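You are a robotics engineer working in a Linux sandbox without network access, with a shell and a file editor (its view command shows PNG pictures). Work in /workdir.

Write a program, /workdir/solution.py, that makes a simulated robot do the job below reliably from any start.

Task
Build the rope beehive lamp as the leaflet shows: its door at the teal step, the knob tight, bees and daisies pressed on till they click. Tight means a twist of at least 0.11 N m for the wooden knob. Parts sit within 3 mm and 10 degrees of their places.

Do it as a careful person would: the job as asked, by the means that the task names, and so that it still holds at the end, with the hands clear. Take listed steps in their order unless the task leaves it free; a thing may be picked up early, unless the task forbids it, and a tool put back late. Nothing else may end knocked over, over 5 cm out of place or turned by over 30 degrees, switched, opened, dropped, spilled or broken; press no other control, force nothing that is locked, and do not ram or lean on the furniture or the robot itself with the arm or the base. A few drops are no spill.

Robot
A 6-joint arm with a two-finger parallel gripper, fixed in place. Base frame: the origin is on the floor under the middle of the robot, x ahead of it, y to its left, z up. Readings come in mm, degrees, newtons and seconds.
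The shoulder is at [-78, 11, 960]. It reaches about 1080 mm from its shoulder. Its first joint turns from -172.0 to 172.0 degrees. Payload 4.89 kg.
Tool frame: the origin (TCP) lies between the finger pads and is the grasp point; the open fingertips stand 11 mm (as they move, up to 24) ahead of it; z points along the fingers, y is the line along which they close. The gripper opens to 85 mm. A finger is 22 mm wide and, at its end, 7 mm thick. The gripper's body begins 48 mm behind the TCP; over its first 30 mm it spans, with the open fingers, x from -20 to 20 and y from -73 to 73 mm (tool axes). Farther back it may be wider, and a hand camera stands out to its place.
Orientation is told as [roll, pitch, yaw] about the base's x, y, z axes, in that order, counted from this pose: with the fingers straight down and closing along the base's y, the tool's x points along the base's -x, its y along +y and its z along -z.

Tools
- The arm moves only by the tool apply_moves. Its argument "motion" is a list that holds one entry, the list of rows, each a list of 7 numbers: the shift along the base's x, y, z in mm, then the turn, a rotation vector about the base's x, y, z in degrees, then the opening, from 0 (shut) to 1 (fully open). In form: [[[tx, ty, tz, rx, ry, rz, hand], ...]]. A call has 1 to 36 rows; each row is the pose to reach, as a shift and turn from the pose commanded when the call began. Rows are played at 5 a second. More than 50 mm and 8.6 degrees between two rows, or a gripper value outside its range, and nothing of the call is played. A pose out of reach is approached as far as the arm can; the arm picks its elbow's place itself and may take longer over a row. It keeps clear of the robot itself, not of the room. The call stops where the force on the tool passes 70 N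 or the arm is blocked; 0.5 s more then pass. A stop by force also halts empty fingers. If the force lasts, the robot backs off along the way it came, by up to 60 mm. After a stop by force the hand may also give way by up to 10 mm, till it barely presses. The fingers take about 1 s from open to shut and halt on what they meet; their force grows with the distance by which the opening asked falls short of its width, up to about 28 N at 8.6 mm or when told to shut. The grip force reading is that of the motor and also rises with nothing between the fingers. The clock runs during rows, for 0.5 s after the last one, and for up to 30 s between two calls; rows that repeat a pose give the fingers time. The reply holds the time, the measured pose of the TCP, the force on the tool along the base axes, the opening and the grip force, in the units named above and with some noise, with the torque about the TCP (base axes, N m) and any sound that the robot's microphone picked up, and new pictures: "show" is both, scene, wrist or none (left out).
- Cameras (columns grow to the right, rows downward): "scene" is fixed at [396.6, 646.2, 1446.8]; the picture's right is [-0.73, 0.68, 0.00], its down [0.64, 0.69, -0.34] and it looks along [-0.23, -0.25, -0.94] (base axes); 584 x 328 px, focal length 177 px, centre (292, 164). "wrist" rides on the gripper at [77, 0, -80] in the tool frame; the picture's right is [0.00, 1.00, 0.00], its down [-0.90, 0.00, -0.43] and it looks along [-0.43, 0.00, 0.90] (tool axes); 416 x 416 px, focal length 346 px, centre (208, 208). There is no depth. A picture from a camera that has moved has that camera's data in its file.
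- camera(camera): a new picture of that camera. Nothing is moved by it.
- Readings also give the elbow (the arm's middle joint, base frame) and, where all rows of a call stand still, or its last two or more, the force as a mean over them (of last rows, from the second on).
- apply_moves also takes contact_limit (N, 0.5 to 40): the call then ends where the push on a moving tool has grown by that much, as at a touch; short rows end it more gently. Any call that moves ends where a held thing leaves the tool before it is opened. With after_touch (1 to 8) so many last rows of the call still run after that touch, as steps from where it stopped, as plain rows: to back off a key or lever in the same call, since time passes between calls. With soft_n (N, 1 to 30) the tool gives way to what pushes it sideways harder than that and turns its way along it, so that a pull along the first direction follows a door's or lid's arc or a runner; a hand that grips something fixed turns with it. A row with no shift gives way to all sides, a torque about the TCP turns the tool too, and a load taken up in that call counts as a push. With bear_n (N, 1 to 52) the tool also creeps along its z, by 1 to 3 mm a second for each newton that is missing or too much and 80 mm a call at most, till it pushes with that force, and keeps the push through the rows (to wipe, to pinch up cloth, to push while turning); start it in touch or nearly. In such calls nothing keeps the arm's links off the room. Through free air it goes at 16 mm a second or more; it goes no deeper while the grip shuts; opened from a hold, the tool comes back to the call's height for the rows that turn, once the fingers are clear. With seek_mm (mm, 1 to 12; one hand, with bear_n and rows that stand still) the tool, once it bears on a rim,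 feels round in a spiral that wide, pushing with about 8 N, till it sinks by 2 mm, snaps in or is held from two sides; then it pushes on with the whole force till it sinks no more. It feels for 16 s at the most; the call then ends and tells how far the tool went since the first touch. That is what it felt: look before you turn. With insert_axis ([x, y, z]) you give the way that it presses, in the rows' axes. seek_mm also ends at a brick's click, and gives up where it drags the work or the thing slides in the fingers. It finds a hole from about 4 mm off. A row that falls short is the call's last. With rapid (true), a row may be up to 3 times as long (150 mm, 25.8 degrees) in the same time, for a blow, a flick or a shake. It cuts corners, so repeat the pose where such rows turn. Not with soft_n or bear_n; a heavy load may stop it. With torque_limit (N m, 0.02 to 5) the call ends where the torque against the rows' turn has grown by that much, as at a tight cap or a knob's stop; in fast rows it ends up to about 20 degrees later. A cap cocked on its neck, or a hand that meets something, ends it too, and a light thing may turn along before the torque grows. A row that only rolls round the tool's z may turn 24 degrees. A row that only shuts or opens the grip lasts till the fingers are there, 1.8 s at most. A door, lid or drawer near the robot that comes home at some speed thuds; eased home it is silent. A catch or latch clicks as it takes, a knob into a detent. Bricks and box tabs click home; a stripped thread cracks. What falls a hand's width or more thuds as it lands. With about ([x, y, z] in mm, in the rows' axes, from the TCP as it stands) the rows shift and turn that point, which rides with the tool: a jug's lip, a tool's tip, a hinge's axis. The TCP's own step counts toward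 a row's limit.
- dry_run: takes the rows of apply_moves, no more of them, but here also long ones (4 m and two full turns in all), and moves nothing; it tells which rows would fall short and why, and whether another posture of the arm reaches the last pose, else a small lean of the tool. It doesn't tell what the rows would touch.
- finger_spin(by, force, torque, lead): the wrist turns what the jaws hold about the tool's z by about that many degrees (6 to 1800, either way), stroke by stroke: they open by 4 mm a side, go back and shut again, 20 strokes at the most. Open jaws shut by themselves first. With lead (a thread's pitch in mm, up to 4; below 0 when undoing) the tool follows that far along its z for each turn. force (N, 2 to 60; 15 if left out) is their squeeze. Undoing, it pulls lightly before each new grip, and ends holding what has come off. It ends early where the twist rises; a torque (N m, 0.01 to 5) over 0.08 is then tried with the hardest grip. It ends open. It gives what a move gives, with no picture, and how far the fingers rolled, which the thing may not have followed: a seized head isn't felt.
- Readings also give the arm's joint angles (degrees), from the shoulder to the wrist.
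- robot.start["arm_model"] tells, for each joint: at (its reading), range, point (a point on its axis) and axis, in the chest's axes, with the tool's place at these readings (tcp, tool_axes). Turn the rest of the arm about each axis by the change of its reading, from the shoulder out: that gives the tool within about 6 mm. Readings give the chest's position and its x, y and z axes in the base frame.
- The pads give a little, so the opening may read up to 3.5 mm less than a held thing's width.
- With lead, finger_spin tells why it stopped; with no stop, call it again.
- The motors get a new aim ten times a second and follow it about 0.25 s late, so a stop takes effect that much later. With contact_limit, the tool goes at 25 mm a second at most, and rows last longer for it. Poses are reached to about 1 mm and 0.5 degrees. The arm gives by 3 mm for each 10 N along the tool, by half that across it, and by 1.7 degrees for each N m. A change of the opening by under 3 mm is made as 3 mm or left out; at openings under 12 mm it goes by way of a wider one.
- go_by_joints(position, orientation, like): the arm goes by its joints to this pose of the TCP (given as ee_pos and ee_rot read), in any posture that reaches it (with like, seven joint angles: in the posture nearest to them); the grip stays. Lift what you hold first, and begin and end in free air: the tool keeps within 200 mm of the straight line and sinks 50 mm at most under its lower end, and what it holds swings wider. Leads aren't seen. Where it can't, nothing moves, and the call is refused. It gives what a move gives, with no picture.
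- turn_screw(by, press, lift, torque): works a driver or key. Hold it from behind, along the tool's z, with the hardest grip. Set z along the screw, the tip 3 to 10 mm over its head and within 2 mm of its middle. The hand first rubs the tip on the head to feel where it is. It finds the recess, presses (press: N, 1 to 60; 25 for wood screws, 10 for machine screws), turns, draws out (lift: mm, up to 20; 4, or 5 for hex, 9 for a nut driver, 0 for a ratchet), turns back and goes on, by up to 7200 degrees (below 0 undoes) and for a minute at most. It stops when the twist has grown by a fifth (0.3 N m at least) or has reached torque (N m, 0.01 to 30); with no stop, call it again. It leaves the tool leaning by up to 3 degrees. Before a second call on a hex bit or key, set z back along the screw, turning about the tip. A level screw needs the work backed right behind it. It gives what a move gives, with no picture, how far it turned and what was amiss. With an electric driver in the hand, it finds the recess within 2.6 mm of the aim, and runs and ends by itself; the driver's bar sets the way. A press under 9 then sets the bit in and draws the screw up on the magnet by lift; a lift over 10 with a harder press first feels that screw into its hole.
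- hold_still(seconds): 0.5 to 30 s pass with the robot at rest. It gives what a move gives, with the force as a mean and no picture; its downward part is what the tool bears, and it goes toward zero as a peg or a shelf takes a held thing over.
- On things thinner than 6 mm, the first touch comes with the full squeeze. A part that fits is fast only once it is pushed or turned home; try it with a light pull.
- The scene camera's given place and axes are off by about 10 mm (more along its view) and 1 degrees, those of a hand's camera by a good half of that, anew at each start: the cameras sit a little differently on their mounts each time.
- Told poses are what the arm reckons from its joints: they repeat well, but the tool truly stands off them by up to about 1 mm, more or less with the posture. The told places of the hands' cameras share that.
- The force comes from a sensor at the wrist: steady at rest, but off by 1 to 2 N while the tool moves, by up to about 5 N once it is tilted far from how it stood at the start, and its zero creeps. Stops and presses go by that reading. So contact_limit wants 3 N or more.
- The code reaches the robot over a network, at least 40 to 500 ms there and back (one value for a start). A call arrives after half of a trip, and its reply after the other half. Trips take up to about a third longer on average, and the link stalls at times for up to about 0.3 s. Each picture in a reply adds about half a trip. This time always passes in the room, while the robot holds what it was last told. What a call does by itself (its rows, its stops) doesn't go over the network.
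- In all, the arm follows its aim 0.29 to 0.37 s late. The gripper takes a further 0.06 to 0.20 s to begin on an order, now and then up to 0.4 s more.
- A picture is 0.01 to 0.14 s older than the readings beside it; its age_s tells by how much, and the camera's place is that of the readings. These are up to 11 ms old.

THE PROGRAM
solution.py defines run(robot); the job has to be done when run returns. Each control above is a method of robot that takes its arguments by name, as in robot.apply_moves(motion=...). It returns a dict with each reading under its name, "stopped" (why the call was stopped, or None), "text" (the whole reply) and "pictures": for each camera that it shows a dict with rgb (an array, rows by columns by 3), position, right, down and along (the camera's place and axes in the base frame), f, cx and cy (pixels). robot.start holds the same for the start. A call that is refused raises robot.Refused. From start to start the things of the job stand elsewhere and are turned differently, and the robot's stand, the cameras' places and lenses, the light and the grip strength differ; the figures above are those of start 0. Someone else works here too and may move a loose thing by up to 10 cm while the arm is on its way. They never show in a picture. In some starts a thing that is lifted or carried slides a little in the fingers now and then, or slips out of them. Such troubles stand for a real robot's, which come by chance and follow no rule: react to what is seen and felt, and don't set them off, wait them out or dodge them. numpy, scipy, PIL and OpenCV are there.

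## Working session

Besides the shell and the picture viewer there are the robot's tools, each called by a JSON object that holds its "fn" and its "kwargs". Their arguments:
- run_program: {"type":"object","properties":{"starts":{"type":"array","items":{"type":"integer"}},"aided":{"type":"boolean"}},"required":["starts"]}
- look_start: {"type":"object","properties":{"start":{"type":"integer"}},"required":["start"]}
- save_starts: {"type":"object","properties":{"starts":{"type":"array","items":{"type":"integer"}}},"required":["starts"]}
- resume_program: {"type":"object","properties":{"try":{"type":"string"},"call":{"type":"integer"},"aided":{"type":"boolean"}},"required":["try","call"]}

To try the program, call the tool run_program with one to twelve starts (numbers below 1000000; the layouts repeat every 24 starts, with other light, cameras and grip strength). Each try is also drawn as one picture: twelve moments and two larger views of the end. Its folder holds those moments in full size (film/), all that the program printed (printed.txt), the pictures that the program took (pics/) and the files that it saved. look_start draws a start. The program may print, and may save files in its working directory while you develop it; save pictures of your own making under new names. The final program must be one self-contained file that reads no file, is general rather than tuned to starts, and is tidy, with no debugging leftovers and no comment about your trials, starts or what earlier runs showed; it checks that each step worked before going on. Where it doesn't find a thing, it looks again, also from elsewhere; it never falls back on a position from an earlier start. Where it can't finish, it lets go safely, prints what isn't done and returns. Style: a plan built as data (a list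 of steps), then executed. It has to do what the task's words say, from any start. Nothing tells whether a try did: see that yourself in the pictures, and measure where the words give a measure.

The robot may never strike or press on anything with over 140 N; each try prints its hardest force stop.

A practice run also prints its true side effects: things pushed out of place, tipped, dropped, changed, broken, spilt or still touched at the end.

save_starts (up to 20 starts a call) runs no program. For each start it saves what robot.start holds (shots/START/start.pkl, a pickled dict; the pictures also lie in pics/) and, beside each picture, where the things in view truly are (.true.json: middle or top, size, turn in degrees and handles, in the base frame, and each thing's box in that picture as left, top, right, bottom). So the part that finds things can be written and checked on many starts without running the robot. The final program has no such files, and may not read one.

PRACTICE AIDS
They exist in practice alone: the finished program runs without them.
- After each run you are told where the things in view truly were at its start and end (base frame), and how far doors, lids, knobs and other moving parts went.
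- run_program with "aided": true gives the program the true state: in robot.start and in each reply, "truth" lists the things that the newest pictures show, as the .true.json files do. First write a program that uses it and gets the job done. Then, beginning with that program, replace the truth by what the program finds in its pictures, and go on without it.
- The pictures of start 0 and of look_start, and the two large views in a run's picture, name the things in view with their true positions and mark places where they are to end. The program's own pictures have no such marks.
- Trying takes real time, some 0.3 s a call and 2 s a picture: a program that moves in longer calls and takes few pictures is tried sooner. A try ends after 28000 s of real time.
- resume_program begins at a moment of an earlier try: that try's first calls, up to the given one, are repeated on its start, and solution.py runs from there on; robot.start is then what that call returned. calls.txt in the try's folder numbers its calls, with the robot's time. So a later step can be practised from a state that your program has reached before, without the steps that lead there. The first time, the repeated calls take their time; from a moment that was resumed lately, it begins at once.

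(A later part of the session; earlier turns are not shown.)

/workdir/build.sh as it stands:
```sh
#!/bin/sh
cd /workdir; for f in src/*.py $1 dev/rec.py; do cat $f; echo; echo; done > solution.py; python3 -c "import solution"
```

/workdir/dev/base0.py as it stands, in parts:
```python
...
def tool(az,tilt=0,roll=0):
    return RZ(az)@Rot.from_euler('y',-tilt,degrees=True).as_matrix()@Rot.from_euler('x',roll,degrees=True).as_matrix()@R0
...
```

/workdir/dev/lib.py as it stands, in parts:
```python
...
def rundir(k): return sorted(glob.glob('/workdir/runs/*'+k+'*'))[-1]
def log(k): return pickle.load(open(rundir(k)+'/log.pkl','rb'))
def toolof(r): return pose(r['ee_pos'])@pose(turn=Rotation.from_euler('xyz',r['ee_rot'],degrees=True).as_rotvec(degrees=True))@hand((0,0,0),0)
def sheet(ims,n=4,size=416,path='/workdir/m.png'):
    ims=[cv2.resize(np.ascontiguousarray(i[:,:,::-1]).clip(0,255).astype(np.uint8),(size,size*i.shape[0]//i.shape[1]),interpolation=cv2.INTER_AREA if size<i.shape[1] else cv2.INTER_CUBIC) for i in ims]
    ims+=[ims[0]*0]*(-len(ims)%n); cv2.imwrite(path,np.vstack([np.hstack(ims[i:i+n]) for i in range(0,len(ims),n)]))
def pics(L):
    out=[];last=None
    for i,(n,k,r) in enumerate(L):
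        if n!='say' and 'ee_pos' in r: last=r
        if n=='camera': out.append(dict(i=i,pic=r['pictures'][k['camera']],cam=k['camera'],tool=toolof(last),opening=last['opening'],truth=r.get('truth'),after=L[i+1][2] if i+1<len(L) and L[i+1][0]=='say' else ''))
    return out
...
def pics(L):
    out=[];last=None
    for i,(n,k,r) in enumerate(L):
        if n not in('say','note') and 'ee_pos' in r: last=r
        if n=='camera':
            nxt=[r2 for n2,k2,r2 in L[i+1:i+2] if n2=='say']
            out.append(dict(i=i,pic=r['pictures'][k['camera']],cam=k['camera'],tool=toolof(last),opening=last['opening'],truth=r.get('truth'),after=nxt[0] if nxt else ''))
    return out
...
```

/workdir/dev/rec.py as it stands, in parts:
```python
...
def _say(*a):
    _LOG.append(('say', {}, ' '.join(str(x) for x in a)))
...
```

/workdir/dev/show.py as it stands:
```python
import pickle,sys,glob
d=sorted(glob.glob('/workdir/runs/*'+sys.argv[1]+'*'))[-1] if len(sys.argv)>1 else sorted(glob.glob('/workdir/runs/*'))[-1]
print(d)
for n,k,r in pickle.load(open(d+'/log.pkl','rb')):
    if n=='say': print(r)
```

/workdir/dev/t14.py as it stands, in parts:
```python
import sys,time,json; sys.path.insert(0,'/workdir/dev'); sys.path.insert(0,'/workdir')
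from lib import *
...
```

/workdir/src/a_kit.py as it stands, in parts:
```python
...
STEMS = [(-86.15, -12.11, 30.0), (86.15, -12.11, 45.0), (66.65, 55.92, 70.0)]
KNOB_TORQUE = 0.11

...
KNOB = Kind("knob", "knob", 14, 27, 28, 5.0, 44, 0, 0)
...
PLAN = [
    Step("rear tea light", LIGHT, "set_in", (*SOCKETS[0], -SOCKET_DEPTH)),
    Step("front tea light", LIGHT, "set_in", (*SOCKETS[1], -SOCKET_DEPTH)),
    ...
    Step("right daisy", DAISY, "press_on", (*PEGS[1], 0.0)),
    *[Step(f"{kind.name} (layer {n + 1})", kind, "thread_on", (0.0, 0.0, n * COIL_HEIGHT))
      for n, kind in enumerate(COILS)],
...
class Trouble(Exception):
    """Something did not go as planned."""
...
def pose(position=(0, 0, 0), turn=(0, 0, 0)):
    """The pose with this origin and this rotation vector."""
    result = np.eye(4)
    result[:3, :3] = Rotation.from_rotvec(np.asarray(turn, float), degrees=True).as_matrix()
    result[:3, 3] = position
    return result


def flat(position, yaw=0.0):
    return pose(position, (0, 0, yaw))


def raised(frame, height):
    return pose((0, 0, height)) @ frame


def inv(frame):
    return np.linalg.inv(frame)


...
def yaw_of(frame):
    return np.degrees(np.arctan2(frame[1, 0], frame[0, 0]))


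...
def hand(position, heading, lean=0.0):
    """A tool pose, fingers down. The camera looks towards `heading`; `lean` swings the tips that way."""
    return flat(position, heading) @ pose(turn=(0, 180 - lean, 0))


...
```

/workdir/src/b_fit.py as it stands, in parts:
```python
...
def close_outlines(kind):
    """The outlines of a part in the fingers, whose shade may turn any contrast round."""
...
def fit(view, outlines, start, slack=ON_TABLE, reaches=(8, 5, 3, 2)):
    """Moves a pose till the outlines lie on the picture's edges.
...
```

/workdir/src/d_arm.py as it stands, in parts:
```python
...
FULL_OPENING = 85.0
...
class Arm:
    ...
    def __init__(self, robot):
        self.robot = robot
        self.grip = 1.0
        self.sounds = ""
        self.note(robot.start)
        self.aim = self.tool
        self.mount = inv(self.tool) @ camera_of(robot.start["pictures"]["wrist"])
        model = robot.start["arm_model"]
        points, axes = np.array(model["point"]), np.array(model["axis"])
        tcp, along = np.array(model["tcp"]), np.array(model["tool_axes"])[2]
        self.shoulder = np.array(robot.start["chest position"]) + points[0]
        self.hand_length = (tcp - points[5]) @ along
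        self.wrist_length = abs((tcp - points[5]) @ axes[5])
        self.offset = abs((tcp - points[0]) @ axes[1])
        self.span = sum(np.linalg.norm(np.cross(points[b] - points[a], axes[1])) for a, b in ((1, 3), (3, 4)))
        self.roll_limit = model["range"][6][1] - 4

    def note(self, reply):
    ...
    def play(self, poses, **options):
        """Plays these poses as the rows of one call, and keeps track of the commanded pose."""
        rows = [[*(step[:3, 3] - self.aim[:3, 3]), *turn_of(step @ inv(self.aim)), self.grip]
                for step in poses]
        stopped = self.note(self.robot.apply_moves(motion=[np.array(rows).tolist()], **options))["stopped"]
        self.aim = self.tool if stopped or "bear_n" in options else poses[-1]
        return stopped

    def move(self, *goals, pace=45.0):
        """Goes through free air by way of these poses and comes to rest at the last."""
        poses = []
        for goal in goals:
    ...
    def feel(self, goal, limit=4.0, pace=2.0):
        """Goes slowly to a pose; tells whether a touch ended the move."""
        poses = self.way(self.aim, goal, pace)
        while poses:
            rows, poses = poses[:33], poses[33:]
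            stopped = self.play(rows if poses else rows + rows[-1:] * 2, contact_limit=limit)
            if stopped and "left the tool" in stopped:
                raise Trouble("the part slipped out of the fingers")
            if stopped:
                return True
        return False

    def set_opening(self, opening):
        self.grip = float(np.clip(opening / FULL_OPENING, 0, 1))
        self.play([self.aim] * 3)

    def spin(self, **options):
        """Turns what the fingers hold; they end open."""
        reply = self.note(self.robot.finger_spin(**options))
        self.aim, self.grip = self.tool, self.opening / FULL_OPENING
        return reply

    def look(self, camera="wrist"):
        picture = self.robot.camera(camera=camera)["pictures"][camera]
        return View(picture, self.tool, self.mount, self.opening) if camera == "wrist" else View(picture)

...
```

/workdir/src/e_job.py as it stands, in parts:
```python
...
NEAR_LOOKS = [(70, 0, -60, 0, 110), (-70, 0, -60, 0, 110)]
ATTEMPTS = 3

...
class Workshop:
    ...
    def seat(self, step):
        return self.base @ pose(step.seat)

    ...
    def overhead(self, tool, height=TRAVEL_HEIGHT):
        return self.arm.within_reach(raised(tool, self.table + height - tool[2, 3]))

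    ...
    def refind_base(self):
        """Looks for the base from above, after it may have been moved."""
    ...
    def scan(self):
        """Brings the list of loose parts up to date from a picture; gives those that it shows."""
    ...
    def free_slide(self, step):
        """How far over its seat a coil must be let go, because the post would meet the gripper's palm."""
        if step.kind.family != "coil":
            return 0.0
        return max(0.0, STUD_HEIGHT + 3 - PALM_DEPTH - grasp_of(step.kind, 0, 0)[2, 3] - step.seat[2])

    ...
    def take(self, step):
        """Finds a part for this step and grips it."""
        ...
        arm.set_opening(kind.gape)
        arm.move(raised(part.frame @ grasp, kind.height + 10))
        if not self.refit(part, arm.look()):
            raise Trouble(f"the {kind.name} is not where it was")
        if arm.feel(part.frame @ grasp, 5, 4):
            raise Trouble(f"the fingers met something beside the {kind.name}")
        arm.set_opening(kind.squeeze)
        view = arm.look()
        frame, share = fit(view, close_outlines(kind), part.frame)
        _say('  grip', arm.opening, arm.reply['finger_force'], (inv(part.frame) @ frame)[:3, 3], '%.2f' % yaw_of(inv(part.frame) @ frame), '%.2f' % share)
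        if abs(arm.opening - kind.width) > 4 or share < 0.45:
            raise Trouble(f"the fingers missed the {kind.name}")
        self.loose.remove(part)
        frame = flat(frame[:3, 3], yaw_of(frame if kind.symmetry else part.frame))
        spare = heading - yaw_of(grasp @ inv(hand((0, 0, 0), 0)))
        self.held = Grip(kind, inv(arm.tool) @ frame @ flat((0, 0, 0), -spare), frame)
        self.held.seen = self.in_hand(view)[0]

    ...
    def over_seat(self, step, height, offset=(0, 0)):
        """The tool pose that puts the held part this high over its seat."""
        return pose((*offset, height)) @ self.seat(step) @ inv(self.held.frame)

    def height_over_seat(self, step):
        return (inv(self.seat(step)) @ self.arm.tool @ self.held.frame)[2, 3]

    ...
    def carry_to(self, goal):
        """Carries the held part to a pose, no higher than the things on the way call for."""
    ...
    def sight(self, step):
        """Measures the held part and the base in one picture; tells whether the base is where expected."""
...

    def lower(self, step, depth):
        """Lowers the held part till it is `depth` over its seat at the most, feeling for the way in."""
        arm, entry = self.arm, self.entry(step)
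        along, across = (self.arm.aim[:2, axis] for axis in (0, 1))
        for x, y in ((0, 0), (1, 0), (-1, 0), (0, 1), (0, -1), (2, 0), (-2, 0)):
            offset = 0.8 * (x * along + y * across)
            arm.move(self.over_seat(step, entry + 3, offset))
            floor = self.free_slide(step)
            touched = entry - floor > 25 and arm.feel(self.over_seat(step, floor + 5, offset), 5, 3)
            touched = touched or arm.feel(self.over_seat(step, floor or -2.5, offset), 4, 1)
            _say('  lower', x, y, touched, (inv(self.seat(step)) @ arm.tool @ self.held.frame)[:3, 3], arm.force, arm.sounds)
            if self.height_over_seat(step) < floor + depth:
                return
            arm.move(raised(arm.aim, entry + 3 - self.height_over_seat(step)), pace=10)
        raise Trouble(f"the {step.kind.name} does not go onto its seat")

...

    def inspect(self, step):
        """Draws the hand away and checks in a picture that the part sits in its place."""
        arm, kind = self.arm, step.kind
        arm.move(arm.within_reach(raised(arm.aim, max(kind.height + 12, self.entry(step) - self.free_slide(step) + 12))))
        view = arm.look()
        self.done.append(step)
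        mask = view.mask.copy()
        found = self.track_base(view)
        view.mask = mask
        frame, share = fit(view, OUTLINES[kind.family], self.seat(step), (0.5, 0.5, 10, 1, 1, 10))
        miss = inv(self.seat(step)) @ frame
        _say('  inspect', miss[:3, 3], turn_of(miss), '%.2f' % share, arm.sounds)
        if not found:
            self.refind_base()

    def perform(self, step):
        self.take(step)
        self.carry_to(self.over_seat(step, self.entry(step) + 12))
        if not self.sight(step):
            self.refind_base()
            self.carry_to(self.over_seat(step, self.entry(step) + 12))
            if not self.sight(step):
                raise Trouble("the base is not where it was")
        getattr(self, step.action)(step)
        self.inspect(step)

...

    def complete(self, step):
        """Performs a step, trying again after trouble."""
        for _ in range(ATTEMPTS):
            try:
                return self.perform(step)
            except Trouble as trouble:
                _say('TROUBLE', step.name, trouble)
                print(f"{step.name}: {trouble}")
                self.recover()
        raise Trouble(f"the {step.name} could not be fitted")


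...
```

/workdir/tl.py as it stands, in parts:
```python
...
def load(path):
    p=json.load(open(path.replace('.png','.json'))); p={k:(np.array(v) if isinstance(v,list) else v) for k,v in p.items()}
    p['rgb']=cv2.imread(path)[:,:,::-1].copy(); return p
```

{"fn": "run_program", "kwargs": {"starts": [2], "aided": true}}

```text
start 2: the program ran to its end; ended at 317 s after 99 calls; force stops 0; side effects: none; picture: runs/013_start2/film.png
truly, at the start (base frame, mm): wood slice base middle [663.0, 250.0, 815.0], turned -90.0 degrees; battery tea light middle [511.0, 252.0, 756.0], turned -9.0 degrees; battery tea light middle [454.0, 89.0, 756.0], turned 155.0 degrees; door rope coil middle [500.0, 573.0, 748.0], turned -91.0 degrees; door rope coil middle [517.0, -40.0, 748.0], turned -140.0 degrees; wide rope coil middle [683.0, 575.0, 748.0], turned -70.0 degrees; broad rope coil middle [776.0, -95.0, 748.0], turned -32.0 degrees; middle rope coil middle [687.0, 435.0, 748.0], turned -65.0 degrees; narrow rope coil middle [718.0, 60.0, 748.0], turned -74.0 degrees; top rope coil middle [510.0, 428.0, 748.0], turned 178.0 degrees; wooden knob middle [620.0, 82.0, 753.0], turned -75.0 degrees; resin bee middle [457.0, 331.0, 747.0], turned 0.0 degrees; resin bee middle [521.0, 98.0, 747.0], turned -32.0 degrees; wooden daisy middle [434.0, 440.0, 747.0], turned -49.0 degrees; wooden daisy middle [492.0, 161.0, 747.0], turned -122.0 degrees
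truly, at the end (base frame, mm): wood slice base middle [662.0, 250.0, 815.0], turned -90.0 degrees; battery tea light middle [511.0, 252.0, 756.0], turned -9.0 degrees; battery tea light middle [454.0, 89.0, 756.0], turned 155.0 degrees; door rope coil middle [500.0, 573.0, 748.0], turned -91.0 degrees; door rope coil middle [517.0, -40.0, 748.0], turned -140.0 degrees; wide rope coil middle [683.0, 575.0, 748.0], turned -70.0 degrees; broad rope coil middle [776.0, -95.0, 748.0], turned -32.0 degrees; middle rope coil middle [687.0, 435.0, 748.0], turned -65.0 degrees; narrow rope coil middle [718.0, 60.0, 748.0], turned -74.0 degrees; top rope coil middle [510.0, 428.0, 748.0], turned 178.0 degrees; wooden knob middle [662.0, 250.0, 895.0], turned -88.0 degrees; resin bee middle [521.0, 98.0, 747.0], turned -32.0 degrees; wooden daisy middle [492.0, 161.0, 747.0], turned -122.0 degrees; leaflet middle [887.0, 250.0, 873.0], turned -90.0 degrees
```

```bash
cd /workdir && python3 dev/show.py | cut -c1-200 | grep -v scan | grep -v '^$'
```

```text
/workdir/runs/013_start2
calib [ 0.87  4.28 16.29] [-0.46 -0.15 -0.22] [662.94 250.08 771.41] -90.00866563712707 0.26115164089193255
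calib [ 1.21  4.68 16.2 ] [-0.4  -0.22 -0.18] [663.06 249.98 771.4 ] -90.10963466230707 0.2728553346291749
take knob [619.8   81.56 739.4 ] 0 cost 6.3 lean 0 105.0
  refit [0.15 0.23 0.  ] -2.37 0.90
  grip 28.0 43.0 [ 0.16  0.23 -0.  ] -4.42 0.50
  held [ 1.98  0.17 -2.35] [-0.22 -2.25 -0.02] 0.82 28.0
    shift 1.7 px
  base [-0.09 -0.34  0.  ] 0.05 0.87
touch (4, 0) [-0.01  3.9   8.6 ] [ 0.15 -0.45  1.4 ] 
   up [ 0.09  3.9  13.9 ] [0.02 0.16 0.55]
touch (3, 0) [0.09 3.3  8.6 ] [0.02 0.44 0.95] 
   up [ 0.09  3.2  13.7 ] [-0.43  0.16  0.49]
touch (2, 0) [-0.41  2.2   6.8 ] [-0.07 -0.29  1.19] 
   up [-0.31  1.9  11.9 ] [-0.62  0.09 -0.98]
touch (1, 0) [0.39 0.9  7.  ] [-0.01  0.55  1.18] 
   up [0.16 1.12 8.7 ] [-0.1  -0.02 -7.88]
touch (-3, 0) [-0.8  -2.93  6.8 ] [-0.02 -0.25  0.93] 
   up [-0.85 -2.94  8.8 ] [ 0.31 -0.44 -7.86]
touch (-2, 0) [-0.24 -1.86  6.7 ] [-0.61  0.    1.16] 
   up [-0.34 -2.19  8.8 ] [-0.54  0.16 -7.53]
touch (-1, 0) [-0.14 -0.96  6.6 ] [-0.57  0.74  0.46] 
   up [ 0.56 -1.49  9.  ] [-0.06 -0.12 -8.05]
touch (0, 0) [0.5  0.16 6.8 ] [0.07 0.49 1.04] 
turned [ 1.22 -0.46  6.4 ] [-0.9  0.6  3.6] [-0.08, -0.1, 0.01] 
pull [ 1.22 -0.36  6.4 ] [-0.9   0.36  0.93] None
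back [ 1.22 -0.46  6.4 ] [-0.66  0.4   1.24]
  spin [ 1.17 -0.92  4.11] 
fingers rolled: 900.0
strokes: 6 [-0.68 -0.49  0.71] [0.01, -0.05, 0.0] 40.8
  spin [ 1.12 -0.92  2.21] 
fingers rolled: 900.0
strokes: 6 [-0.02  0.11  1.18] [-0.05, 0.0, -0.01] 40.8
  spin [ 0.67 -0.33  1.41] 
fingers rolled: 163.0
strokes: 3
stopped: the twist at the wrist rose to the torque asked for [-0.23  0.12  1.06] [0.0, -0.02, 0.0] 40.0
  base [ 0.33 -0.4  -0.  ] -0.02 0.82
grip [-0.84 -0.24  1.63] [0.04, -0.07, -0.11]
  turn 136.2 [-0.66  0.07  0.41] [0.01, -0.16, 0.07] 
  turn 134.0 [-0.11  0.41  1.54] [-0.06, -0.01, 0.05] 
  turn 131.9 [-0.73  0.59  0.41] [-0.12, -0.16, 0.1] 
  turn 130.0 [-0.99  0.18  1.09] [-0.01, -0.19, 0.1] 
  turn 128.1 [-0.52 -0.33  0.66] [-0.02, -0.06, 0.13] 
  turn 126.3 [-0.06  0.15  1.31] [-0.08, 0.02, 0.13] 
  turn 124.2 [-0.34 -0.19  1.24] [-0.06, -0.04, 0.15] 
  turn 122.2 [0.29 0.12 0.79] [-0.11, 0.07, 0.15] 
  turn 120.2 [-0.74 -0.5   1.22] [0.08, -0.16, 0.16] 
  turn 118.1 [-0.77 -0.06  1.19] [0.01, -0.15, 0.16] 
  base [-0.09 -0.09 -0.  ] -0.11 0.88
pushed [-2.8 -0.3 10.2] [0.02, -0.12, -0.01]
  turn 116.4 [-2.21 -0.74 10.15] [0.02, -0.06, 0.12] 
  turn 114.2 [-3.3  -3.36  9.43] [-0.07, -0.09, 0.13] 
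  turn 112.3 [-2.63 -1.34 10.  ] [0.06, -0.14, 0.1] 
  turn 110.3 [-3.8  -2.64 10.  ] [0.02, -0.13, 0.27] 
  turn 108.7 [-2.47 -0.71 10.33] [-0.03, -0.13, 0.36] 
  base [-0.1   0.27 -0.  ] 0.02 0.95
  inspect [-0.38  0.09  1.02] [-0.08  0.38  0.17] 0.88 
```

```bash
cd /workdir && python3 - <<'E'
s=open('src/e_job.py').read()
a=s.index("    def lower("); b=s.index("    def inspect(")
s=s[:a]+'''    def touch_down(self, step, offset=(0, 0)):
        """Lowers the held part till it bears on something; gives its height over the seat."""
        arm, entry, floor = self.arm, self.entry(step), self.free_slide(step)
        offset = arm.aim[:2, :2] @ offset
        if self.height_over_seat(step) < entry + 2:
            arm.move(raised(arm.aim, entry + 3 - self.height_over_seat(step)), pace=10)
        arm.move(self.over_seat(step, entry + 3, offset))
        if entry - floor < 25 or not arm.feel(self.over_seat(step, floor + 5, offset), 5, 3):
            arm.feel(self.over_seat(step, floor or -2.5, offset), 4, 1)
        _say('  lower', offset, (inv(self.seat(step)) @ arm.tool @ self.held.frame)[:3, 3], arm.force)
        return self.height_over_seat(step)

    def let_go(self):
        self.arm.set_opening(max(self.held.kind.width + 5, min(self.held.kind.gape, self.arm.opening + 9)))
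        self.held = None

    # -- the ways of fitting

    def set_in(self, step):
        """Lowers a part into its socket or down the post, feeling for the way in."""
        for offset in SEARCH:
            if self.touch_down(step, offset) < self.free_slide(step) + 2.8:
                return self.let_go()
        raise Trouble(f"the {step.kind.name} does not go onto its seat")

    def press_on(self, step):
        """Finds the pin with the part's hole and presses till it clicks."""
        arm = self.arm
        arm.sounds = ""
        for _ in range(3):
            if self.touch_down(step) > 2.5:
                arm.play([arm.aim] * 5, bear_n=14, seek_mm=3.5)
                _say('  seek', (inv(self.seat(step)) @ arm.tool @ self.held.frame)[:3, 3], arm.force, arm.sounds)
            for _ in range(8):
                if "snap" in arm.sounds or not -3 < self.height_over_seat(step) < 4.5:
                    break
                arm.play([raised(arm.aim, -1.5)] * 3)
                _say('  press', '%.2f' % self.height_over_seat(step), arm.force, arm.sounds)
            if "snap" in arm.sounds:
                return self.let_go()
            arm.move(raised(arm.aim, self.entry(step) + 12 - self.height_over_seat(step)), pace=5)
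            self.line_up(step)
        raise Trouble(f"the {step.kind.name} does not click")

    def screw_on(self, step):
        """Starts the knob on its thread, runs it down and tightens it."""
        arm = self.arm
        for offset in SEARCH:
            if self.touch_down(step, offset) < self.entry(step) + 1.5:
                arm.play([arm.aim @ pose(turn=(0, 0, angle)) for angle in (0, 0, 5, 10, 15, 20)], bear_n=5)
                self.held.frame = self.held.frame @ flat((0, 0, 0), 20)
                if arm.feel(raised(arm.aim, 5), 3.5, 1):
                    break
        else:
            raise Trouble("the knob does not catch on its thread")
        knob = self.held.frame
        self.held = None
        self.tighten(knob)

    def tighten(self, knob):
        arm = self.arm
        for _ in range(5):
            reply = arm.spin(by=900, lead=THREAD_PITCH, torque=0.05, force=20)
            _say('  spin', (inv(self.base) @ arm.tool @ knob)[:3, 3], reply['stopped'])
            if reply["stopped"]:
                break
        arm.move(arm.aim @ pose(turn=(0, 0, -40)))
        zero = arm.twist()
        arm.set_opening(0)
        for stroke in range(24):
            arm.play([raised(arm.aim, -2.5 if stroke == 12 else 0) @ pose(turn=(0, 0, 3))] * 3)
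            _say('  twist', arm.reply['wrist_torque'][2], zero, arm.force)
            if arm.reply["wrist_torque"][2] - zero > 1.5 * KNOB_TORQUE and arm.twist() - zero > 1.4 * KNOB_TORQUE:
                return arm.set_opening(KNOB.gape)
        raise Trouble("the knob does not come tight")

'''+s[b:]
a=s.index("    def perform("); b=s.index("    def complete(")
s=s[:a]+'''    def line_up(self, step):
        """Brings the held part over its seat, following the base if that has been moved."""
        for _ in range(3):
            self.carry_to(self.over_seat(step, self.entry(step) + 12))
            if self.sight(step):
                return
            self.refind_base()
        raise Trouble("the base is not where it was")

    def perform(self, step):
        self.take(step)
        self.line_up(step)
        getattr(self, step.action)(step)
        self.inspect(step)

    def recover(self):
        """Puts back what the fingers still hold, and raises the hand."""
        arm, held = self.arm, self.held
        try:
            if held is not None and not arm.dropped:
                self.carry_to(raised(held.origin @ inv(held.frame), 15))
                arm.feel(raised(arm.aim, -25), 4, 2)
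        except Trouble as trouble:
            print(trouble)
        self.held = None
        arm.set_opening(max(arm.opening + 9, 30) if arm.opening < 45 else FULL_OPENING)
        arm.move(self.overhead(arm.aim))
        self.scan()

'''+s[b:]
s=s.replace('''        frame, share = fit(view, close_outlines(kind), part.frame)
        _say('  grip', arm.opening, arm.reply['finger_force'], (inv(part.frame) @ frame)[:3, 3], '%.2f' % yaw_of(inv(part.frame) @ frame), '%.2f' % share)
        if abs(arm.opening - kind.width) > 4 or share < 0.45:
''','''        centred = pose(-arm.tool[:3, 1] * (inv(arm.tool) @ part.frame)[1, 3]) @ part.frame
        frame, share = fit(view, close_outlines(kind), centred, (1, 0.5, 0.01, 0.01, 0.01, 10), (5, 3, 2))
        _say('  grip', arm.opening, arm.reply['finger_force'], (inv(arm.tool) @ part.frame)[:3, 3], (inv(arm.tool) @ frame)[:3, 3], '%.2f' % yaw_of(inv(part.frame) @ frame), '%.2f' % share)
        if not max(kind.width - 4, kind.squeeze + 0.7) < arm.opening < kind.width + 4 or share < 0.3:
''')
s=s.replace("        self.loose.remove(part)\n        frame = flat","        arm.dropped = False\n        self.loose.remove(part)\n        frame = flat")
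s=s.replace("ATTEMPTS = 3","""SEARCH = [(0, 0), (1.3, 0), (-1.3, 0), (0, 1.3), (0, -1.3), (2.6, 0), (-2.6, 0), (4, 0), (-4, 0)]     # tool x, y
ATTEMPTS = 4""")
open('src/e_job.py','w').write(s)
s=open('src/a_kit.py').read()
s=s.replace("KNOB_TORQUE = 0.11","KNOB_TORQUE, THREAD_PITCH = 0.11, 1.0").replace('"thread_on"','"set_in"')
open('src/a_kit.py','w').write(s)
s=open('src/d_arm.py').read()
s=s.replace('''        self.sounds = ""
''','''        self.sounds = ""
        self.dropped = False
''',1)
s=s.replace('''        self.aim = self.tool if stopped or "bear_n" in options else poses[-1]
        return stopped
''','''        self.aim = self.tool if stopped or "bear_n" in options else poses[-1]
        if stopped and "left the tool" in stopped:
            self.dropped = True
            raise Trouble("the part slipped out of the fingers")
        return stopped
''')
s=s.replace('''            stopped = self.play(rows if poses else rows + rows[-1:] * 2, contact_limit=limit)
            if stopped and "left the tool" in stopped:
                raise Trouble("the part slipped out of the fingers")
            if stopped:
''','''            if self.play(rows if poses else rows + rows[-1:] * 2, contact_limit=limit):
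''')
s=s.replace('''    def look(self''','''    def twist(self):
        """The torque about the upright axis, as a mean of readings at rest."""
        return np.mean([self.note(self.robot.hold_still(seconds=0.5))["wrist_torque"][2] for _ in range(3)])

    def look(self''')
open('src/d_arm.py','w').write(s)
E
./build.sh; cat > dev/sum.py <<'E'
import sys; sys.path.insert(0,'/workdir/dev')
from lib import *
import os
for d in sorted(glob.glob('/workdir/runs/'+sys.argv[1]+'*'),key=lambda d:int(d.split('start')[-1])):
    L=pickle.load(open(d+'/log.pkl','rb')); says=[r for n,k,r in L if n=='say']; step=''
    print('==',os.path.basename(d),[s for s in says if s.startswith('calib')][-1][:110])
    for s in says:
        w=s.split()
        if w[0]=='take': step=' '.join(w[1:4])
        flag = w[0] in('TROUBLE','refind','seek','draw') or (w[0]=='shift' and float(w[1])>2.5) or (w[0]=='lower' and not s.split('[')[1].replace('-','').replace(' ','').startswith('0.0.]')) or (w[0]=='base' and float(w[-1])<.75) or (w[0]=='scan' and not s.endswith('[]'))
        if flag: print('   ',step[:14],'|',(s.strip() if w[0]!='scan' else s[s.index('| lost'):])[:130])
E
```

```text
(no output)
```

{"fn": "run_program", "kwargs": {"starts": [1,2,3,4,5,6], "aided": true}}

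```text
start 1: the program ran to its end; ended at 358 s after 192 calls; force stops 0; side effects: none; picture: runs/014_start1/film.png
truly, at the start (base frame, mm): wood slice base middle [398.0, 681.0, 815.0], turned -45.0 degrees; battery tea light middle [421.0, 404.0, 756.0], turned -125.0 degrees; door rope coil middle [28.0, 789.0, 748.0], turned 48.0 degrees; door rope coil middle [572.0, 302.0, 748.0], turned 72.0 degrees; wide rope coil middle [168.0, 914.0, 748.0], turned -25.0 degrees; broad rope coil middle [624.0, 515.0, 748.0], turned -135.0 degrees; middle rope coil middle [303.0, 847.0, 748.0], turned -15.0 degrees; narrow rope coil middle [498.0, 456.0, 748.0], turned 134.0 degrees; top rope coil middle [240.0, 754.0, 748.0], turned 139.0 degrees; wooden knob middle [542.0, 570.0, 753.0], turned 77.0 degrees; resin bee middle [224.0, 580.0, 747.0], turned 146.0 degrees; resin bee middle [314.0, 518.0, 747.0], turned -167.0 degrees; resin bee middle [297.0, 581.0, 747.0], turned -166.0 degrees; wooden daisy middle [366.0, 489.0, 747.0], turned 12.0 degrees
truly, at the end (base frame, mm): wood slice base middle [424.0, 666.0, 815.0], turned -45.0 degrees; door rope coil middle [425.0, 667.0, 780.0], turned -45.0 degrees; door rope coil middle [425.0, 667.0, 795.0], turned -45.0 degrees; wide rope coil middle [168.0, 914.0, 748.0], turned -25.0 degrees; broad rope coil middle [624.0, 515.0, 748.0], turned -135.0 degrees; middle rope coil middle [303.0, 847.0, 748.0], turned -15.0 degrees; narrow rope coil middle [498.0, 456.0, 748.0], turned 134.0 degrees; top rope coil middle [240.0, 754.0, 748.0], turned 139.0 degrees; wooden knob middle [542.0, 570.0, 753.0], turned 77.0 degrees; leaflet middle [556.0, 839.0, 873.0], turned -45.0 degrees
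door coil (layer 1): the part slipped out of the fingers
wide coil (layer 3): a move fell short
wide coil (layer 3): a move fell short
wide coil (layer 3): a move fell short
wide coil (layer 3): a move fell short
Stopped: the wide coil (layer 3) could not be fitted. Not done: wide coil (layer 3), broad coil (layer 4), middle coil (layer 5), narrow coil (layer 6), top coil (layer 7), knob, bee on the short stem, bee on the middle stem, bee on the tall stem

start 2: the program ran to its end; ended at 757 s after 324 calls; force stops 0; side effects: none; picture: runs/014_start2/film.png
truly, at the start (base frame, mm): wood slice base middle [663.0, 250.0, 815.0], turned -90.0 degrees; battery tea light middle [511.0, 252.0, 756.0], turned -9.0 degrees; battery tea light middle [454.0, 89.0, 756.0], turned 155.0 degrees; door rope coil middle [500.0, 573.0, 748.0], turned -91.0 degrees; door rope coil middle [517.0, -40.0, 748.0], turned -140.0 degrees; wide rope coil middle [683.0, 575.0, 748.0], turned -70.0 degrees; broad rope coil middle [776.0, -95.0, 748.0], turned -32.0 degrees; middle rope coil middle [687.0, 435.0, 748.0], turned -65.0 degrees; narrow rope coil middle [718.0, 60.0, 748.0], turned -74.0 degrees; top rope coil middle [510.0, 428.0, 748.0], turned 178.0 degrees; wooden knob middle [620.0, 82.0, 753.0], turned -75.0 degrees; resin bee middle [457.0, 331.0, 747.0], turned 0.0 degrees; resin bee middle [521.0, 98.0, 747.0], turned -32.0 degrees; wooden daisy middle [434.0, 440.0, 747.0], turned -49.0 degrees; wooden daisy middle [492.0, 161.0, 747.0], turned -122.0 degrees
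truly, at the end (base frame, mm): wood slice base middle [663.0, 250.0, 815.0], turned -90.0 degrees; door rope coil middle [664.0, 250.0, 795.0], turned -91.0 degrees; door rope coil middle [664.0, 251.0, 780.0], turned -91.0 degrees; wide rope coil middle [663.0, 250.0, 811.0], turned 89.0 degrees; broad rope coil middle [663.0, 250.0, 826.0], turned 89.0 degrees; middle rope coil middle [663.0, 251.0, 842.0], turned 90.0 degrees; narrow rope coil middle [662.0, 250.0, 857.0], turned -90.0 degrees; top rope coil middle [663.0, 250.0, 873.0], turned -90.0 degrees; wooden knob middle [663.0, 250.0, 895.0], turned -69.0 degrees; resin bee middle [718.0, 183.0, 849.0], turned -90.0 degrees; resin bee middle [651.0, 336.0, 809.0], turned -90.0 degrees; resin bee middle [650.0, 164.0, 824.0], turned -91.0 degrees; wooden daisy middle [594.0, 304.0, 780.0], turned -126.0 degrees; wooden daisy middle [594.0, 197.0, 780.0], turned -91.0 degrees; leaflet middle [887.0, 250.0, 873.0], turned -90.0 degrees
narrow coil (layer 6): the fingers met something beside the narrow coil

start 3: the program ran to its end; ended at 965 s after 372 calls; force stops 0; side effects: none; picture: runs/014_start3/film.png
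truly, at the start (base frame, mm): wood slice base middle [713.0, 250.0, 815.0], turned -90.0 degrees; battery tea light middle [547.0, 315.0, 756.0], turned -95.0 degrees; battery tea light middle [564.0, 373.0, 756.0], turned 68.0 degrees; door rope coil middle [536.0, 606.0, 748.0], turned -81.0 degrees; door rope coil middle [593.0, -99.0, 748.0], turned -176.0 degrees; wide rope coil middle [793.0, 615.0, 748.0], turned 62.0 degrees; broad rope coil middle [758.0, -74.0, 748.0], turned -158.0 degrees; middle rope coil middle [760.0, 437.0, 748.0], turned -51.0 degrees; narrow rope coil middle [774.0, 85.0, 748.0], turned -87.0 degrees; top rope coil middle [632.0, 451.0, 748.0], turned -33.0 degrees; wooden knob middle [656.0, 68.0, 753.0], turned 68.0 degrees; resin bee middle [542.0, 173.0, 747.0], turned 119.0 degrees; resin bee middle [602.0, 92.0, 747.0], turned -175.0 degrees; resin bee middle [555.0, 22.0, 747.0], turned 119.0 degrees; wooden daisy middle [490.0, 334.0, 747.0], turned 150.0 degrees; wooden daisy middle [496.0, 81.0, 747.0], turned 155.0 degrees
truly, at the end (base frame, mm): wood slice base middle [713.0, 250.0, 815.0], turned -90.0 degrees; door rope coil middle [715.0, 250.0, 795.0], turned -92.0 degrees; door rope coil middle [714.0, 250.0, 780.0], turned -90.0 degrees; wide rope coil middle [714.0, 250.0, 811.0], turned 89.0 degrees; broad rope coil middle [713.0, 250.0, 826.0], turned -91.0 degrees; middle rope coil middle [714.0, 251.0, 842.0], turned 90.0 degrees; narrow rope coil middle [713.0, 250.0, 857.0], turned -90.0 degrees; top rope coil middle [714.0, 250.0, 873.0], turned -90.0 degrees; wooden knob middle [713.0, 250.0, 895.0], turned 52.0 degrees; resin bee middle [769.0, 184.0, 849.0], turned -90.0 degrees; resin bee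 middle [701.0, 164.0, 824.0], turned -90.0 degrees; resin bee middle [701.0, 337.0, 809.0], turned -90.0 degrees; wooden daisy middle [645.0, 304.0, 780.0], turned 91.0 degrees; wooden daisy middle [644.0, 197.0, 780.0], turned -163.0 degrees; leaflet middle [937.0, 250.0, 873.0], turned -90.0 degrees
rear tea light: the tea light is not where it was
narrow coil (layer 6): the fingers met something beside the narrow coil
narrow coil (layer 6): the fingers met something beside the narrow coil
narrow coil (layer 6): the fingers met something beside the narrow coil

start 4: the program ran to its end; ended at 713 s after 317 calls; force stops 0; side effects: none; picture: runs/014_start4/film.png
truly, at the start (base frame, mm): wood slice base middle [663.0, 250.0, 815.0], turned -90.0 degrees; battery tea light middle [523.0, 313.0, 756.0], turned 81.0 degrees; battery tea light middle [459.0, 373.0, 756.0], turned 82.0 degrees; door rope coil middle [509.0, 567.0, 748.0], turned -76.0 degrees; door rope coil middle [574.0, -170.0, 748.0], turned -52.0 degrees; wide rope coil middle [698.0, 575.0, 748.0], turned -75.0 degrees; broad rope coil middle [755.0, -79.0, 748.0], turned 76.0 degrees; middle rope coil middle [713.0, 435.0, 748.0], turned -60.0 degrees; narrow rope coil middle [604.0, 43.0, 748.0], turned -52.0 degrees; top rope coil middle [593.0, 435.0, 748.0], turned -115.0 degrees; wooden knob middle [596.0, -46.0, 753.0], turned -107.0 degrees; resin bee middle [513.0, 264.0, 747.0], turned 23.0 degrees; resin bee middle [455.0, 202.0, 747.0], turned 176.0 degrees; resin bee middle [504.0, 127.0, 747.0], turned 126.0 degrees; wooden daisy middle [457.0, 435.0, 747.0], turned -78.0 degrees; wooden daisy middle [500.0, 37.0, 747.0], turned 64.0 degrees
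truly, at the end (base frame, mm): wood slice base middle [663.0, 250.0, 815.0], turned -90.0 degrees; battery tea light middle [634.0, 250.0, 783.0], turned 141.0 degrees; door rope coil middle [666.0, 250.0, 795.0], turned -90.0 degrees; door rope coil middle [665.0, 250.0, 780.0], turned -90.0 degrees; wide rope coil middle [663.0, 250.0, 811.0], turned 89.0 degrees; broad rope coil middle [664.0, 250.0, 826.0], turned 90.0 degrees; middle rope coil middle [663.0, 250.0, 842.0], turned 91.0 degrees; narrow rope coil middle [664.0, 250.0, 857.0], turned 90.0 degrees; top rope coil middle [664.0, 250.0, 873.0], turned -90.0 degrees; wooden knob middle [663.0, 250.0, 895.0], turned -78.0 degrees; resin bee middle [651.0, 336.0, 809.0], turned -86.0 degrees; resin bee middle [651.0, 164.0, 824.0], turned -90.0 degrees; resin bee middle [719.0, 183.0, 849.0], turned -90.0 degrees; wooden daisy middle [595.0, 196.0, 780.0], turned -56.0 degrees; wooden daisy middle [595.0, 304.0, 780.0], turned 17.0 degrees; leaflet middle [887.0, 250.0, 873.0], turned -90.0 degrees

start 5: the program ran to its end; ended at 917 s after 423 calls; force stops 0; side effects: none; picture: runs/014_start5/film.png
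truly, at the start (base frame, mm): wood slice base middle [708.0, 284.0, 815.0], turned -94.0 degrees; battery tea light middle [588.0, 96.0, 756.0], turned -147.0 degrees; battery tea light middle [578.0, 11.0, 756.0], turned 34.0 degrees; door rope coil middle [541.0, 627.0, 748.0], turned 6.0 degrees; door rope coil middle [547.0, -105.0, 748.0], turned -8.0 degrees; wide rope coil middle [746.0, 629.0, 748.0], turned -72.0 degrees; broad rope coil middle [716.0, -115.0, 748.0], turned -175.0 degrees; middle rope coil middle [763.0, 485.0, 748.0], turned -60.0 degrees; narrow rope coil middle [764.0, 12.0, 748.0], turned -156.0 degrees; top rope coil middle [634.0, 495.0, 748.0], turned -132.0 degrees; wooden knob middle [676.0, 96.0, 753.0], turned 60.0 degrees; resin bee middle [560.0, 219.0, 747.0], turned 115.0 degrees; resin bee middle [500.0, 170.0, 747.0], turned 65.0 degrees; resin bee middle [551.0, 157.0, 747.0], turned -10.0 degrees; wooden daisy middle [548.0, 497.0, 747.0], turned 103.0 degrees; wooden daisy middle [503.0, 269.0, 747.0], turned 7.0 degrees
truly, at the end (base frame, mm): wood slice base middle [708.0, 285.0, 815.0], turned -94.0 degrees; door rope coil middle [710.0, 285.0, 795.0], turned -94.0 degrees; door rope coil middle [710.0, 285.0, 780.0], turned -94.0 degrees; wide rope coil middle [708.0, 285.0, 811.0], turned 86.0 degrees; broad rope coil middle [708.0, 285.0, 826.0], turned -94.0 degrees; middle rope coil middle [708.0, 284.0, 842.0], turned 85.0 degrees; narrow rope coil middle [708.0, 284.0, 857.0], turned -94.0 degrees; top rope coil middle [708.0, 284.0, 873.0], turned -94.0 degrees; wooden knob middle [708.0, 285.0, 895.0], turned 41.0 degrees; resin bee middle [690.0, 200.0, 824.0], turned -94.0 degrees; resin bee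 middle [494.0, 91.0, 749.0], turned -170.0 degrees; resin bee middle [702.0, 371.0, 809.0], turned -94.0 degrees; wooden daisy middle [636.0, 236.0, 780.0], turned 121.0 degrees; wooden daisy middle [644.0, 343.0, 780.0], turned -58.0 degrees; leaflet middle [937.0, 300.0, 873.0], turned -90.0 degrees
door coil (layer 1): the part slipped out of the fingers
bee on the tall stem: the part slipped out of the fingers
bee on the tall stem: no bee is to be seen
bee on the tall stem: no bee is to be seen
bee on the tall stem: no bee is to be seen
Stopped: the bee on the tall stem could not be fitted. Not done: bee on the tall stem

start 6: the program ran to its end; ended at 856 s after 358 calls; force stops 0; side effects: none; picture: runs/014_start6/film.png
truly, at the start (base frame, mm): wood slice base middle [713.0, 300.0, 815.0], turned -90.0 degrees; battery tea light middle [486.0, 288.0, 756.0], turned -13.0 degrees; battery tea light middle [593.0, 153.0, 756.0], turned -100.0 degrees; door rope coil middle [563.0, 622.0, 748.0], turned 9.0 degrees; door rope coil middle [545.0, -32.0, 748.0], turned -170.0 degrees; wide rope coil middle [766.0, 656.0, 748.0], turned -150.0 degrees; broad rope coil middle [771.0, -72.0, 748.0], turned -73.0 degrees; middle rope coil middle [763.0, 485.0, 748.0], turned -60.0 degrees; narrow rope coil middle [784.0, 123.0, 748.0], turned -178.0 degrees; top rope coil middle [626.0, 468.0, 748.0], turned -53.0 degrees; wooden knob middle [648.0, 85.0, 753.0], turned 161.0 degrees; resin bee middle [570.0, 306.0, 747.0], turned -132.0 degrees; resin bee middle [545.0, 173.0, 747.0], turned 7.0 degrees; resin bee middle [588.0, 99.0, 747.0], turned 3.0 degrees; wooden daisy middle [538.0, 370.0, 747.0], turned 166.0 degrees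; wooden daisy middle [544.0, 244.0, 747.0], turned -7.0 degrees
truly, at the end (base frame, mm): wood slice base middle [713.0, 300.0, 815.0], turned -90.0 degrees; battery tea light middle [682.0, 300.0, 783.0], turned -130.0 degrees; door rope coil middle [715.0, 300.0, 795.0], turned -91.0 degrees; door rope coil middle [714.0, 300.0, 780.0], turned -91.0 degrees; wide rope coil middle [713.0, 300.0, 811.0], turned -91.0 degrees; broad rope coil middle [713.0, 300.0, 826.0], turned -91.0 degrees; middle rope coil middle [713.0, 300.0, 842.0], turned 90.0 degrees; narrow rope coil middle [712.0, 300.0, 857.0], turned -90.0 degrees; top rope coil middle [713.0, 300.0, 873.0], turned -90.0 degrees; wooden knob middle [713.0, 300.0, 895.0], turned 146.0 degrees; resin bee middle [769.0, 233.0, 849.0], turned -89.0 degrees; resin bee middle [701.0, 386.0, 809.0], turned -90.0 degrees; resin bee middle [701.0, 214.0, 824.0], turned -89.0 degrees; wooden daisy middle [644.0, 247.0, 780.0], turned -160.0 degrees; wooden daisy middle [644.0, 354.0, 780.0], turned -55.0 degrees; leaflet middle [937.0, 300.0, 873.0], turned -90.0 degrees
broad coil (layer 4): the part slipped out of the fingers
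```

```bash
cd /workdir; python3 dev/sum.py 014
```

```text
== 014_start1 calib [ 7.38  3.14 -4.6 ] [ 0.17  0.08 -0.43] [424.68 665.91 771.92] -44.562070952780886 0.28517026096337006
    left daisy [13 | seek [ 0.01 -0.31  0.3 ] [-0.23 -2.81  7.32] heard: snap
    door coil (lay | TROUBLE door coil (layer 1) the part slipped out of the fingers
    door coil (lay | shift 4.7 px
    wide coil (lay | TROUBLE wide coil (layer 3) a move fell short
    wide coil (lay | TROUBLE wide coil (layer 3) a move fell short
    wide coil (lay | TROUBLE wide coil (layer 3) a move fell short
    wide coil (lay | TROUBLE wide coil (layer 3) a move fell short
== 014_start2 calib [ 1.22  4.62 16.06] [-0.43 -0.21 -0.17] [663.07 249.96 771.64] -90.0681494431016 0.2763246155086799
    rear tea light | base [ 0.01 -0.35 -0.  ] -0.09 0.70
    rear tea light | base [-0.   -0.16  0.  ] 0.04 0.65
    rear tea light | refind [0.34 0.58 0.  ] -0.06
    left daisy [43 | seek [ 0.45 -0.5   0.1 ] [-2.34 -1.4   8.53] heard: snap
    narrow coil (l | TROUBLE narrow coil (layer 6) the fingers met something beside the narrow coil
    bee on the | refind [0.5 0.2 0. ] -0.19
== 014_start3 calib [ 7.47  5.06 -0.49] [-0.02  0.11 -0.34] [713.3  249.96 772.68] -90.05647424022361 0.21858902465496585
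    rear tea light | TROUBLE rear tea light the tea light is not where it was
    rear tea light | | lost ['tea light']
    door coil (lay | draw [-63.45 -29.56   0.  ] 0.0
    narrow coil (l | TROUBLE narrow coil (layer 6) the fingers met something beside the narrow coil
    narrow coil (l | TROUBLE narrow coil (layer 6) the fingers met something beside the narrow coil
    narrow coil (l | TROUBLE narrow coil (layer 6) the fingers met something beside the narrow coil
    bee on the | refind [0.25 0.55 0.  ] -0.39
== 014_start4 calib [  3.05   1.57 -23.8 ] [-0.12 -0.07  0.19] [662.75 250.05 771.7 ] -89.9606189801845 0.25556327894685227
    rear tea light | base [ 0.07 -0.06  0.  ] 0.08 0.74
    right daisy [4 | seek [ 0.98 -1.2   2.52] [-1.18  0.27  7.45] heard: snap
    bee on the | refind [0.08 0.36 0.  ] -0.28
== 014_start5 calib [ 0.39 -5.06  8.54] [-0.24 -0.29 -0.21] [707.65 284.75 771.29] -93.93618813275178 0.2712355940384665
    rear tea light | base [ 0.21 -0.16  0.  ] 0.00 0.73
    right daisy [5 | seek [0.02 0.44 1.1 ] [-0.32 -0.32  7.87]
    door coil (lay | TROUBLE door coil (layer 1) the part slipped out of the fingers
    door coil (lay | draw [-69.94   2.97   0.  ] 0.0
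    broad coil (la | shift 7.1 px
    bee on the | TROUBLE bee on the tall stem the part slipped out of the fingers
    bee on the | TROUBLE bee on the tall stem no bee is to be seen
    bee on the | TROUBLE bee on the tall stem no bee is to be seen
    bee on the | TROUBLE bee on the tall stem no bee is to be seen
== 014_start6 calib [ 0.39  4.1  -1.04] [ 0.75  0.07 -0.43] [711.97 300.35 771.9 ] -89.98798203521771 0.24313105354287798
    rear tea light | base [ 0.33 -0.08  0.  ] -0.13 0.68
    rear tea light | refind [ 0.15  0.04 -0.  ] -0.06
    rear tea light | base [0.18 0.25 0.  ] -0.08 0.70
    rear tea light | refind [ 0.04  0.49 -0.  ] -0.09
    rear tea light | base [ 0.08 -0.45  0.  ] -0.17 0.71
    rear tea light | base [0.02 0.1  0.  ] 0.04 0.72
    left daisy [54 | seek [ 0.35 -0.26 -0.1 ] [-1.91 -1.24  7.82] heard: snap
    right daisy [5 | seek [-0.47 -0.25 -0.2 ] [-1.86  0.39  7.41] heard: snap
    door coil (lay | draw [-51.23 -47.7    0.  ] 3.99999999999995
    broad coil (la | TROUBLE broad coil (layer 4) the part slipped out of the fingers
    bee on the | refind [ 0.14  0.36 -0.  ] -0.46
```

```bash
cd /workdir && cat > dev/slips.py <<'E'
import sys; sys.path.insert(0,'/workdir/dev')
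from lib import *
import os
for d in sorted(glob.glob('/workdir/runs/'+sys.argv[1]+'*'),key=lambda d:int(d.split('start')[-1])):
    L=pickle.load(open(d+'/log.pkl','rb')); last=None
    for i,(n,k,r) in enumerate(L):
        if n=='say' and r.startswith('take'): take=r; t0=None
        if n=='say' and r.startswith('  grip'): t0=last['t']; p0=np.array(last['ee_pos'])
        if n=='apply_moves' and r['stopped'] and 'left the tool' in r['stopped']:
            print(os.path.basename(d),take[5:50],r['stopped'][:18],'of',len(k['motion'][0]),'dt %.1f'%(r['t']-t0),'moved',(np.array(r['ee_pos'])-p0).round(),[l for l in r['text'].splitlines() if 'heard' in l])
        if n not in('say','note') and 'ee_pos' in r: last=r
E
python3 dev/slips.py 014; python3 - <<'E'
import sys; sys.path.insert(0,'/workdir/dev')
from lib import *
L=log('014_start1')
i=[j for j,(n,k,r) in enumerate(L) if n=='say' and 'fell short' in r][0]
for n,k,r in L[i-8:i]:
    if n=='say': print(r)
    elif n=='apply_moves': print(len(k['motion'][0]),np.round(k['motion'][0][-1],1),r['ee_pos'],r['ee_rot'],r['joint angles'],r['text'].split(']]')[-1][:300])
print([r for n,k,r in L if n=='say'][:3])
for j,p in enumerate(pics(L)[:12]): print(j,p['cam'],[t['centre'] for t in p['truth'] if 'base' in t['name']],p['tool'][:3,3])
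ims=[]
L=log('014_start5'); P=pics(L); i=[j for j,(n,k,r) in enumerate(L) if n=='say' and 'slipped' in r][-1]
p=[p for p in P if p['i']>i][0]; ims.append(p['pic']['rgb'])
for p in [p for p in P if p['i']>i]:
    b=[t for t in p['truth'] if 'bee' in t['name'] and t['centre'][2]<760]
    if b and len(ims)<2: print(b); ims.append(p['pic']['rgb'])
L=log('014_start3'); P=pics(L)
for j,(n,k,r) in enumerate(L):
    if n=='say' and 'met something' in r:
        print(L[j-1][2]['ee_pos'],L[j-1][2]['contact_force'],L[j-1][2]['opening'],L[j-2][2]); pp=[p for p in P if p['i']<j][-1]
ims.append(pp['pic']['rgb'])
sheet(ims,n=3)
E
```

```text
014_start1 door coil (layer 1) [574.33 301.17 739.92] 72 stopped in row 7:  of 22 dt 2.4 moved [-27.  66.  54.] []
014_start5 door coil (layer 1) [ 546.95 -106.09  739.29] stopped in row 6:  of 22 dt 2.2 moved [22. 52. 46.] []
014_start5 bee on the tall stem [499.8  170.62 739.29] 6 stopped in row 7:  of 22 dt 2.3 moved [59. 10. 50.] []
014_start6 broad coil (layer 4) [770.19 -71.92 739.9 ] 1 stopped in row 10: of 25 dt 3.0 moved [-23. 144.  84.] []
  base [0.17 0.08 0.  ] 0.04 0.95
  inspect [-0.05 -0.18  1.22] [ 0.24 -0.08  0.35] 0.69 heard: snap
20 [-260.4  206.2   22.6    0.1   -0.   128.     0.4] [163.7, 872.7, 954.9] [-0.2, 0.1, 83.1] [74.5, 63.4, 0.0, 19.7, 83.0, 90.2, -8.5] 
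  scan wide 1.81 | lost []
take wide coil (layer 3) [168.46 914.44 739.92] -25 cost 16.4 lean 8 180.0
17 [   3.8   12.8    0.    -4.4    8.2 -108.1    0.4] [164.9, 876.3, 954.7] [0.4, 3.1, 36.0] [73.8, 71.2, 0.0, 3.5, 72.5, 87.8, 37.8] 
['calib [ 7.45  3.79 -5.76] [ 0.19  0.08 -0.23] [398.43 681.1  773.3 ] -45.11713331904566 0.2576588090186088', 'calib [ 9.55  4.81 -5.64] [ 0.34 -0.27 -0.23] [398.67 681.16 773.41] -45.29357552848672 5.586503252460176', 'calib [ 7.01  3.14 -4.58] [ 0.16  0.12 -0.38] [424.83 665.8  771.96] -44.58199326328573 0.2221683341323195']
0 scene [[398.0, 681.0, 815.0]] [ 330.4  468.2 1004. ]
1 wrist [[398.0, 681.0, 815.0]] [ 365.2  601.4 1025.3]
2 wrist [[398.0, 681.0, 815.0]] [275.5 620.5 997.7]
3 wrist [[398.0, 681.0, 815.0]] [435.9 538.7 996.8]
4 wrist [[398.0, 681.0, 815.0]] [240.1 639.7 957.6]
5 wrist [[398.0, 681.0, 815.0]] [389.5 689.1 987.2]
6 wrist [[398.0, 681.0, 815.0]] [400.  528.  957.1]
7 wrist [[398.0, 681.0, 815.0]] [453.  641.8 987.1]
8 wrist [[424.0, 666.0, 815.0]] [439.3 637.8 883.3]
9 wrist [[424.0, 666.0, 815.0]] [339.1 688.1 882.9]
10 scene [[424.0, 666.0, 815.0]] [339.1 688.1 882.9]
11 wrist [[424.0, 666.0, 815.0]] [ 393.6  605.5 1015.7]
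[{'name': 'resin bee', 'centre': [494.0, 91.0, 749.0], 'size': [32.0, 19.0, 15.0], 'yaw': -170.0, 'tilt': 90, 'foot_top_z': [737.0, 760.0]}]
[774.4, 84.5, 772.4] [-0.5, -0.2, 0.1] 27.4   refit [-0.28 -0.02  0.  ] -0.15 0.94
[773.7, 84.2, 772.4] [-0.5, -0.3, 0.4] 27.0   refit [-0.21  0.3  -0.  ] 0.34 0.97
[772.9, 83.4, 772.5] [-0.5, 0.1, 0.7] 27.0   refit [-0.42 -0.    0.  ] 0.19 0.97
```

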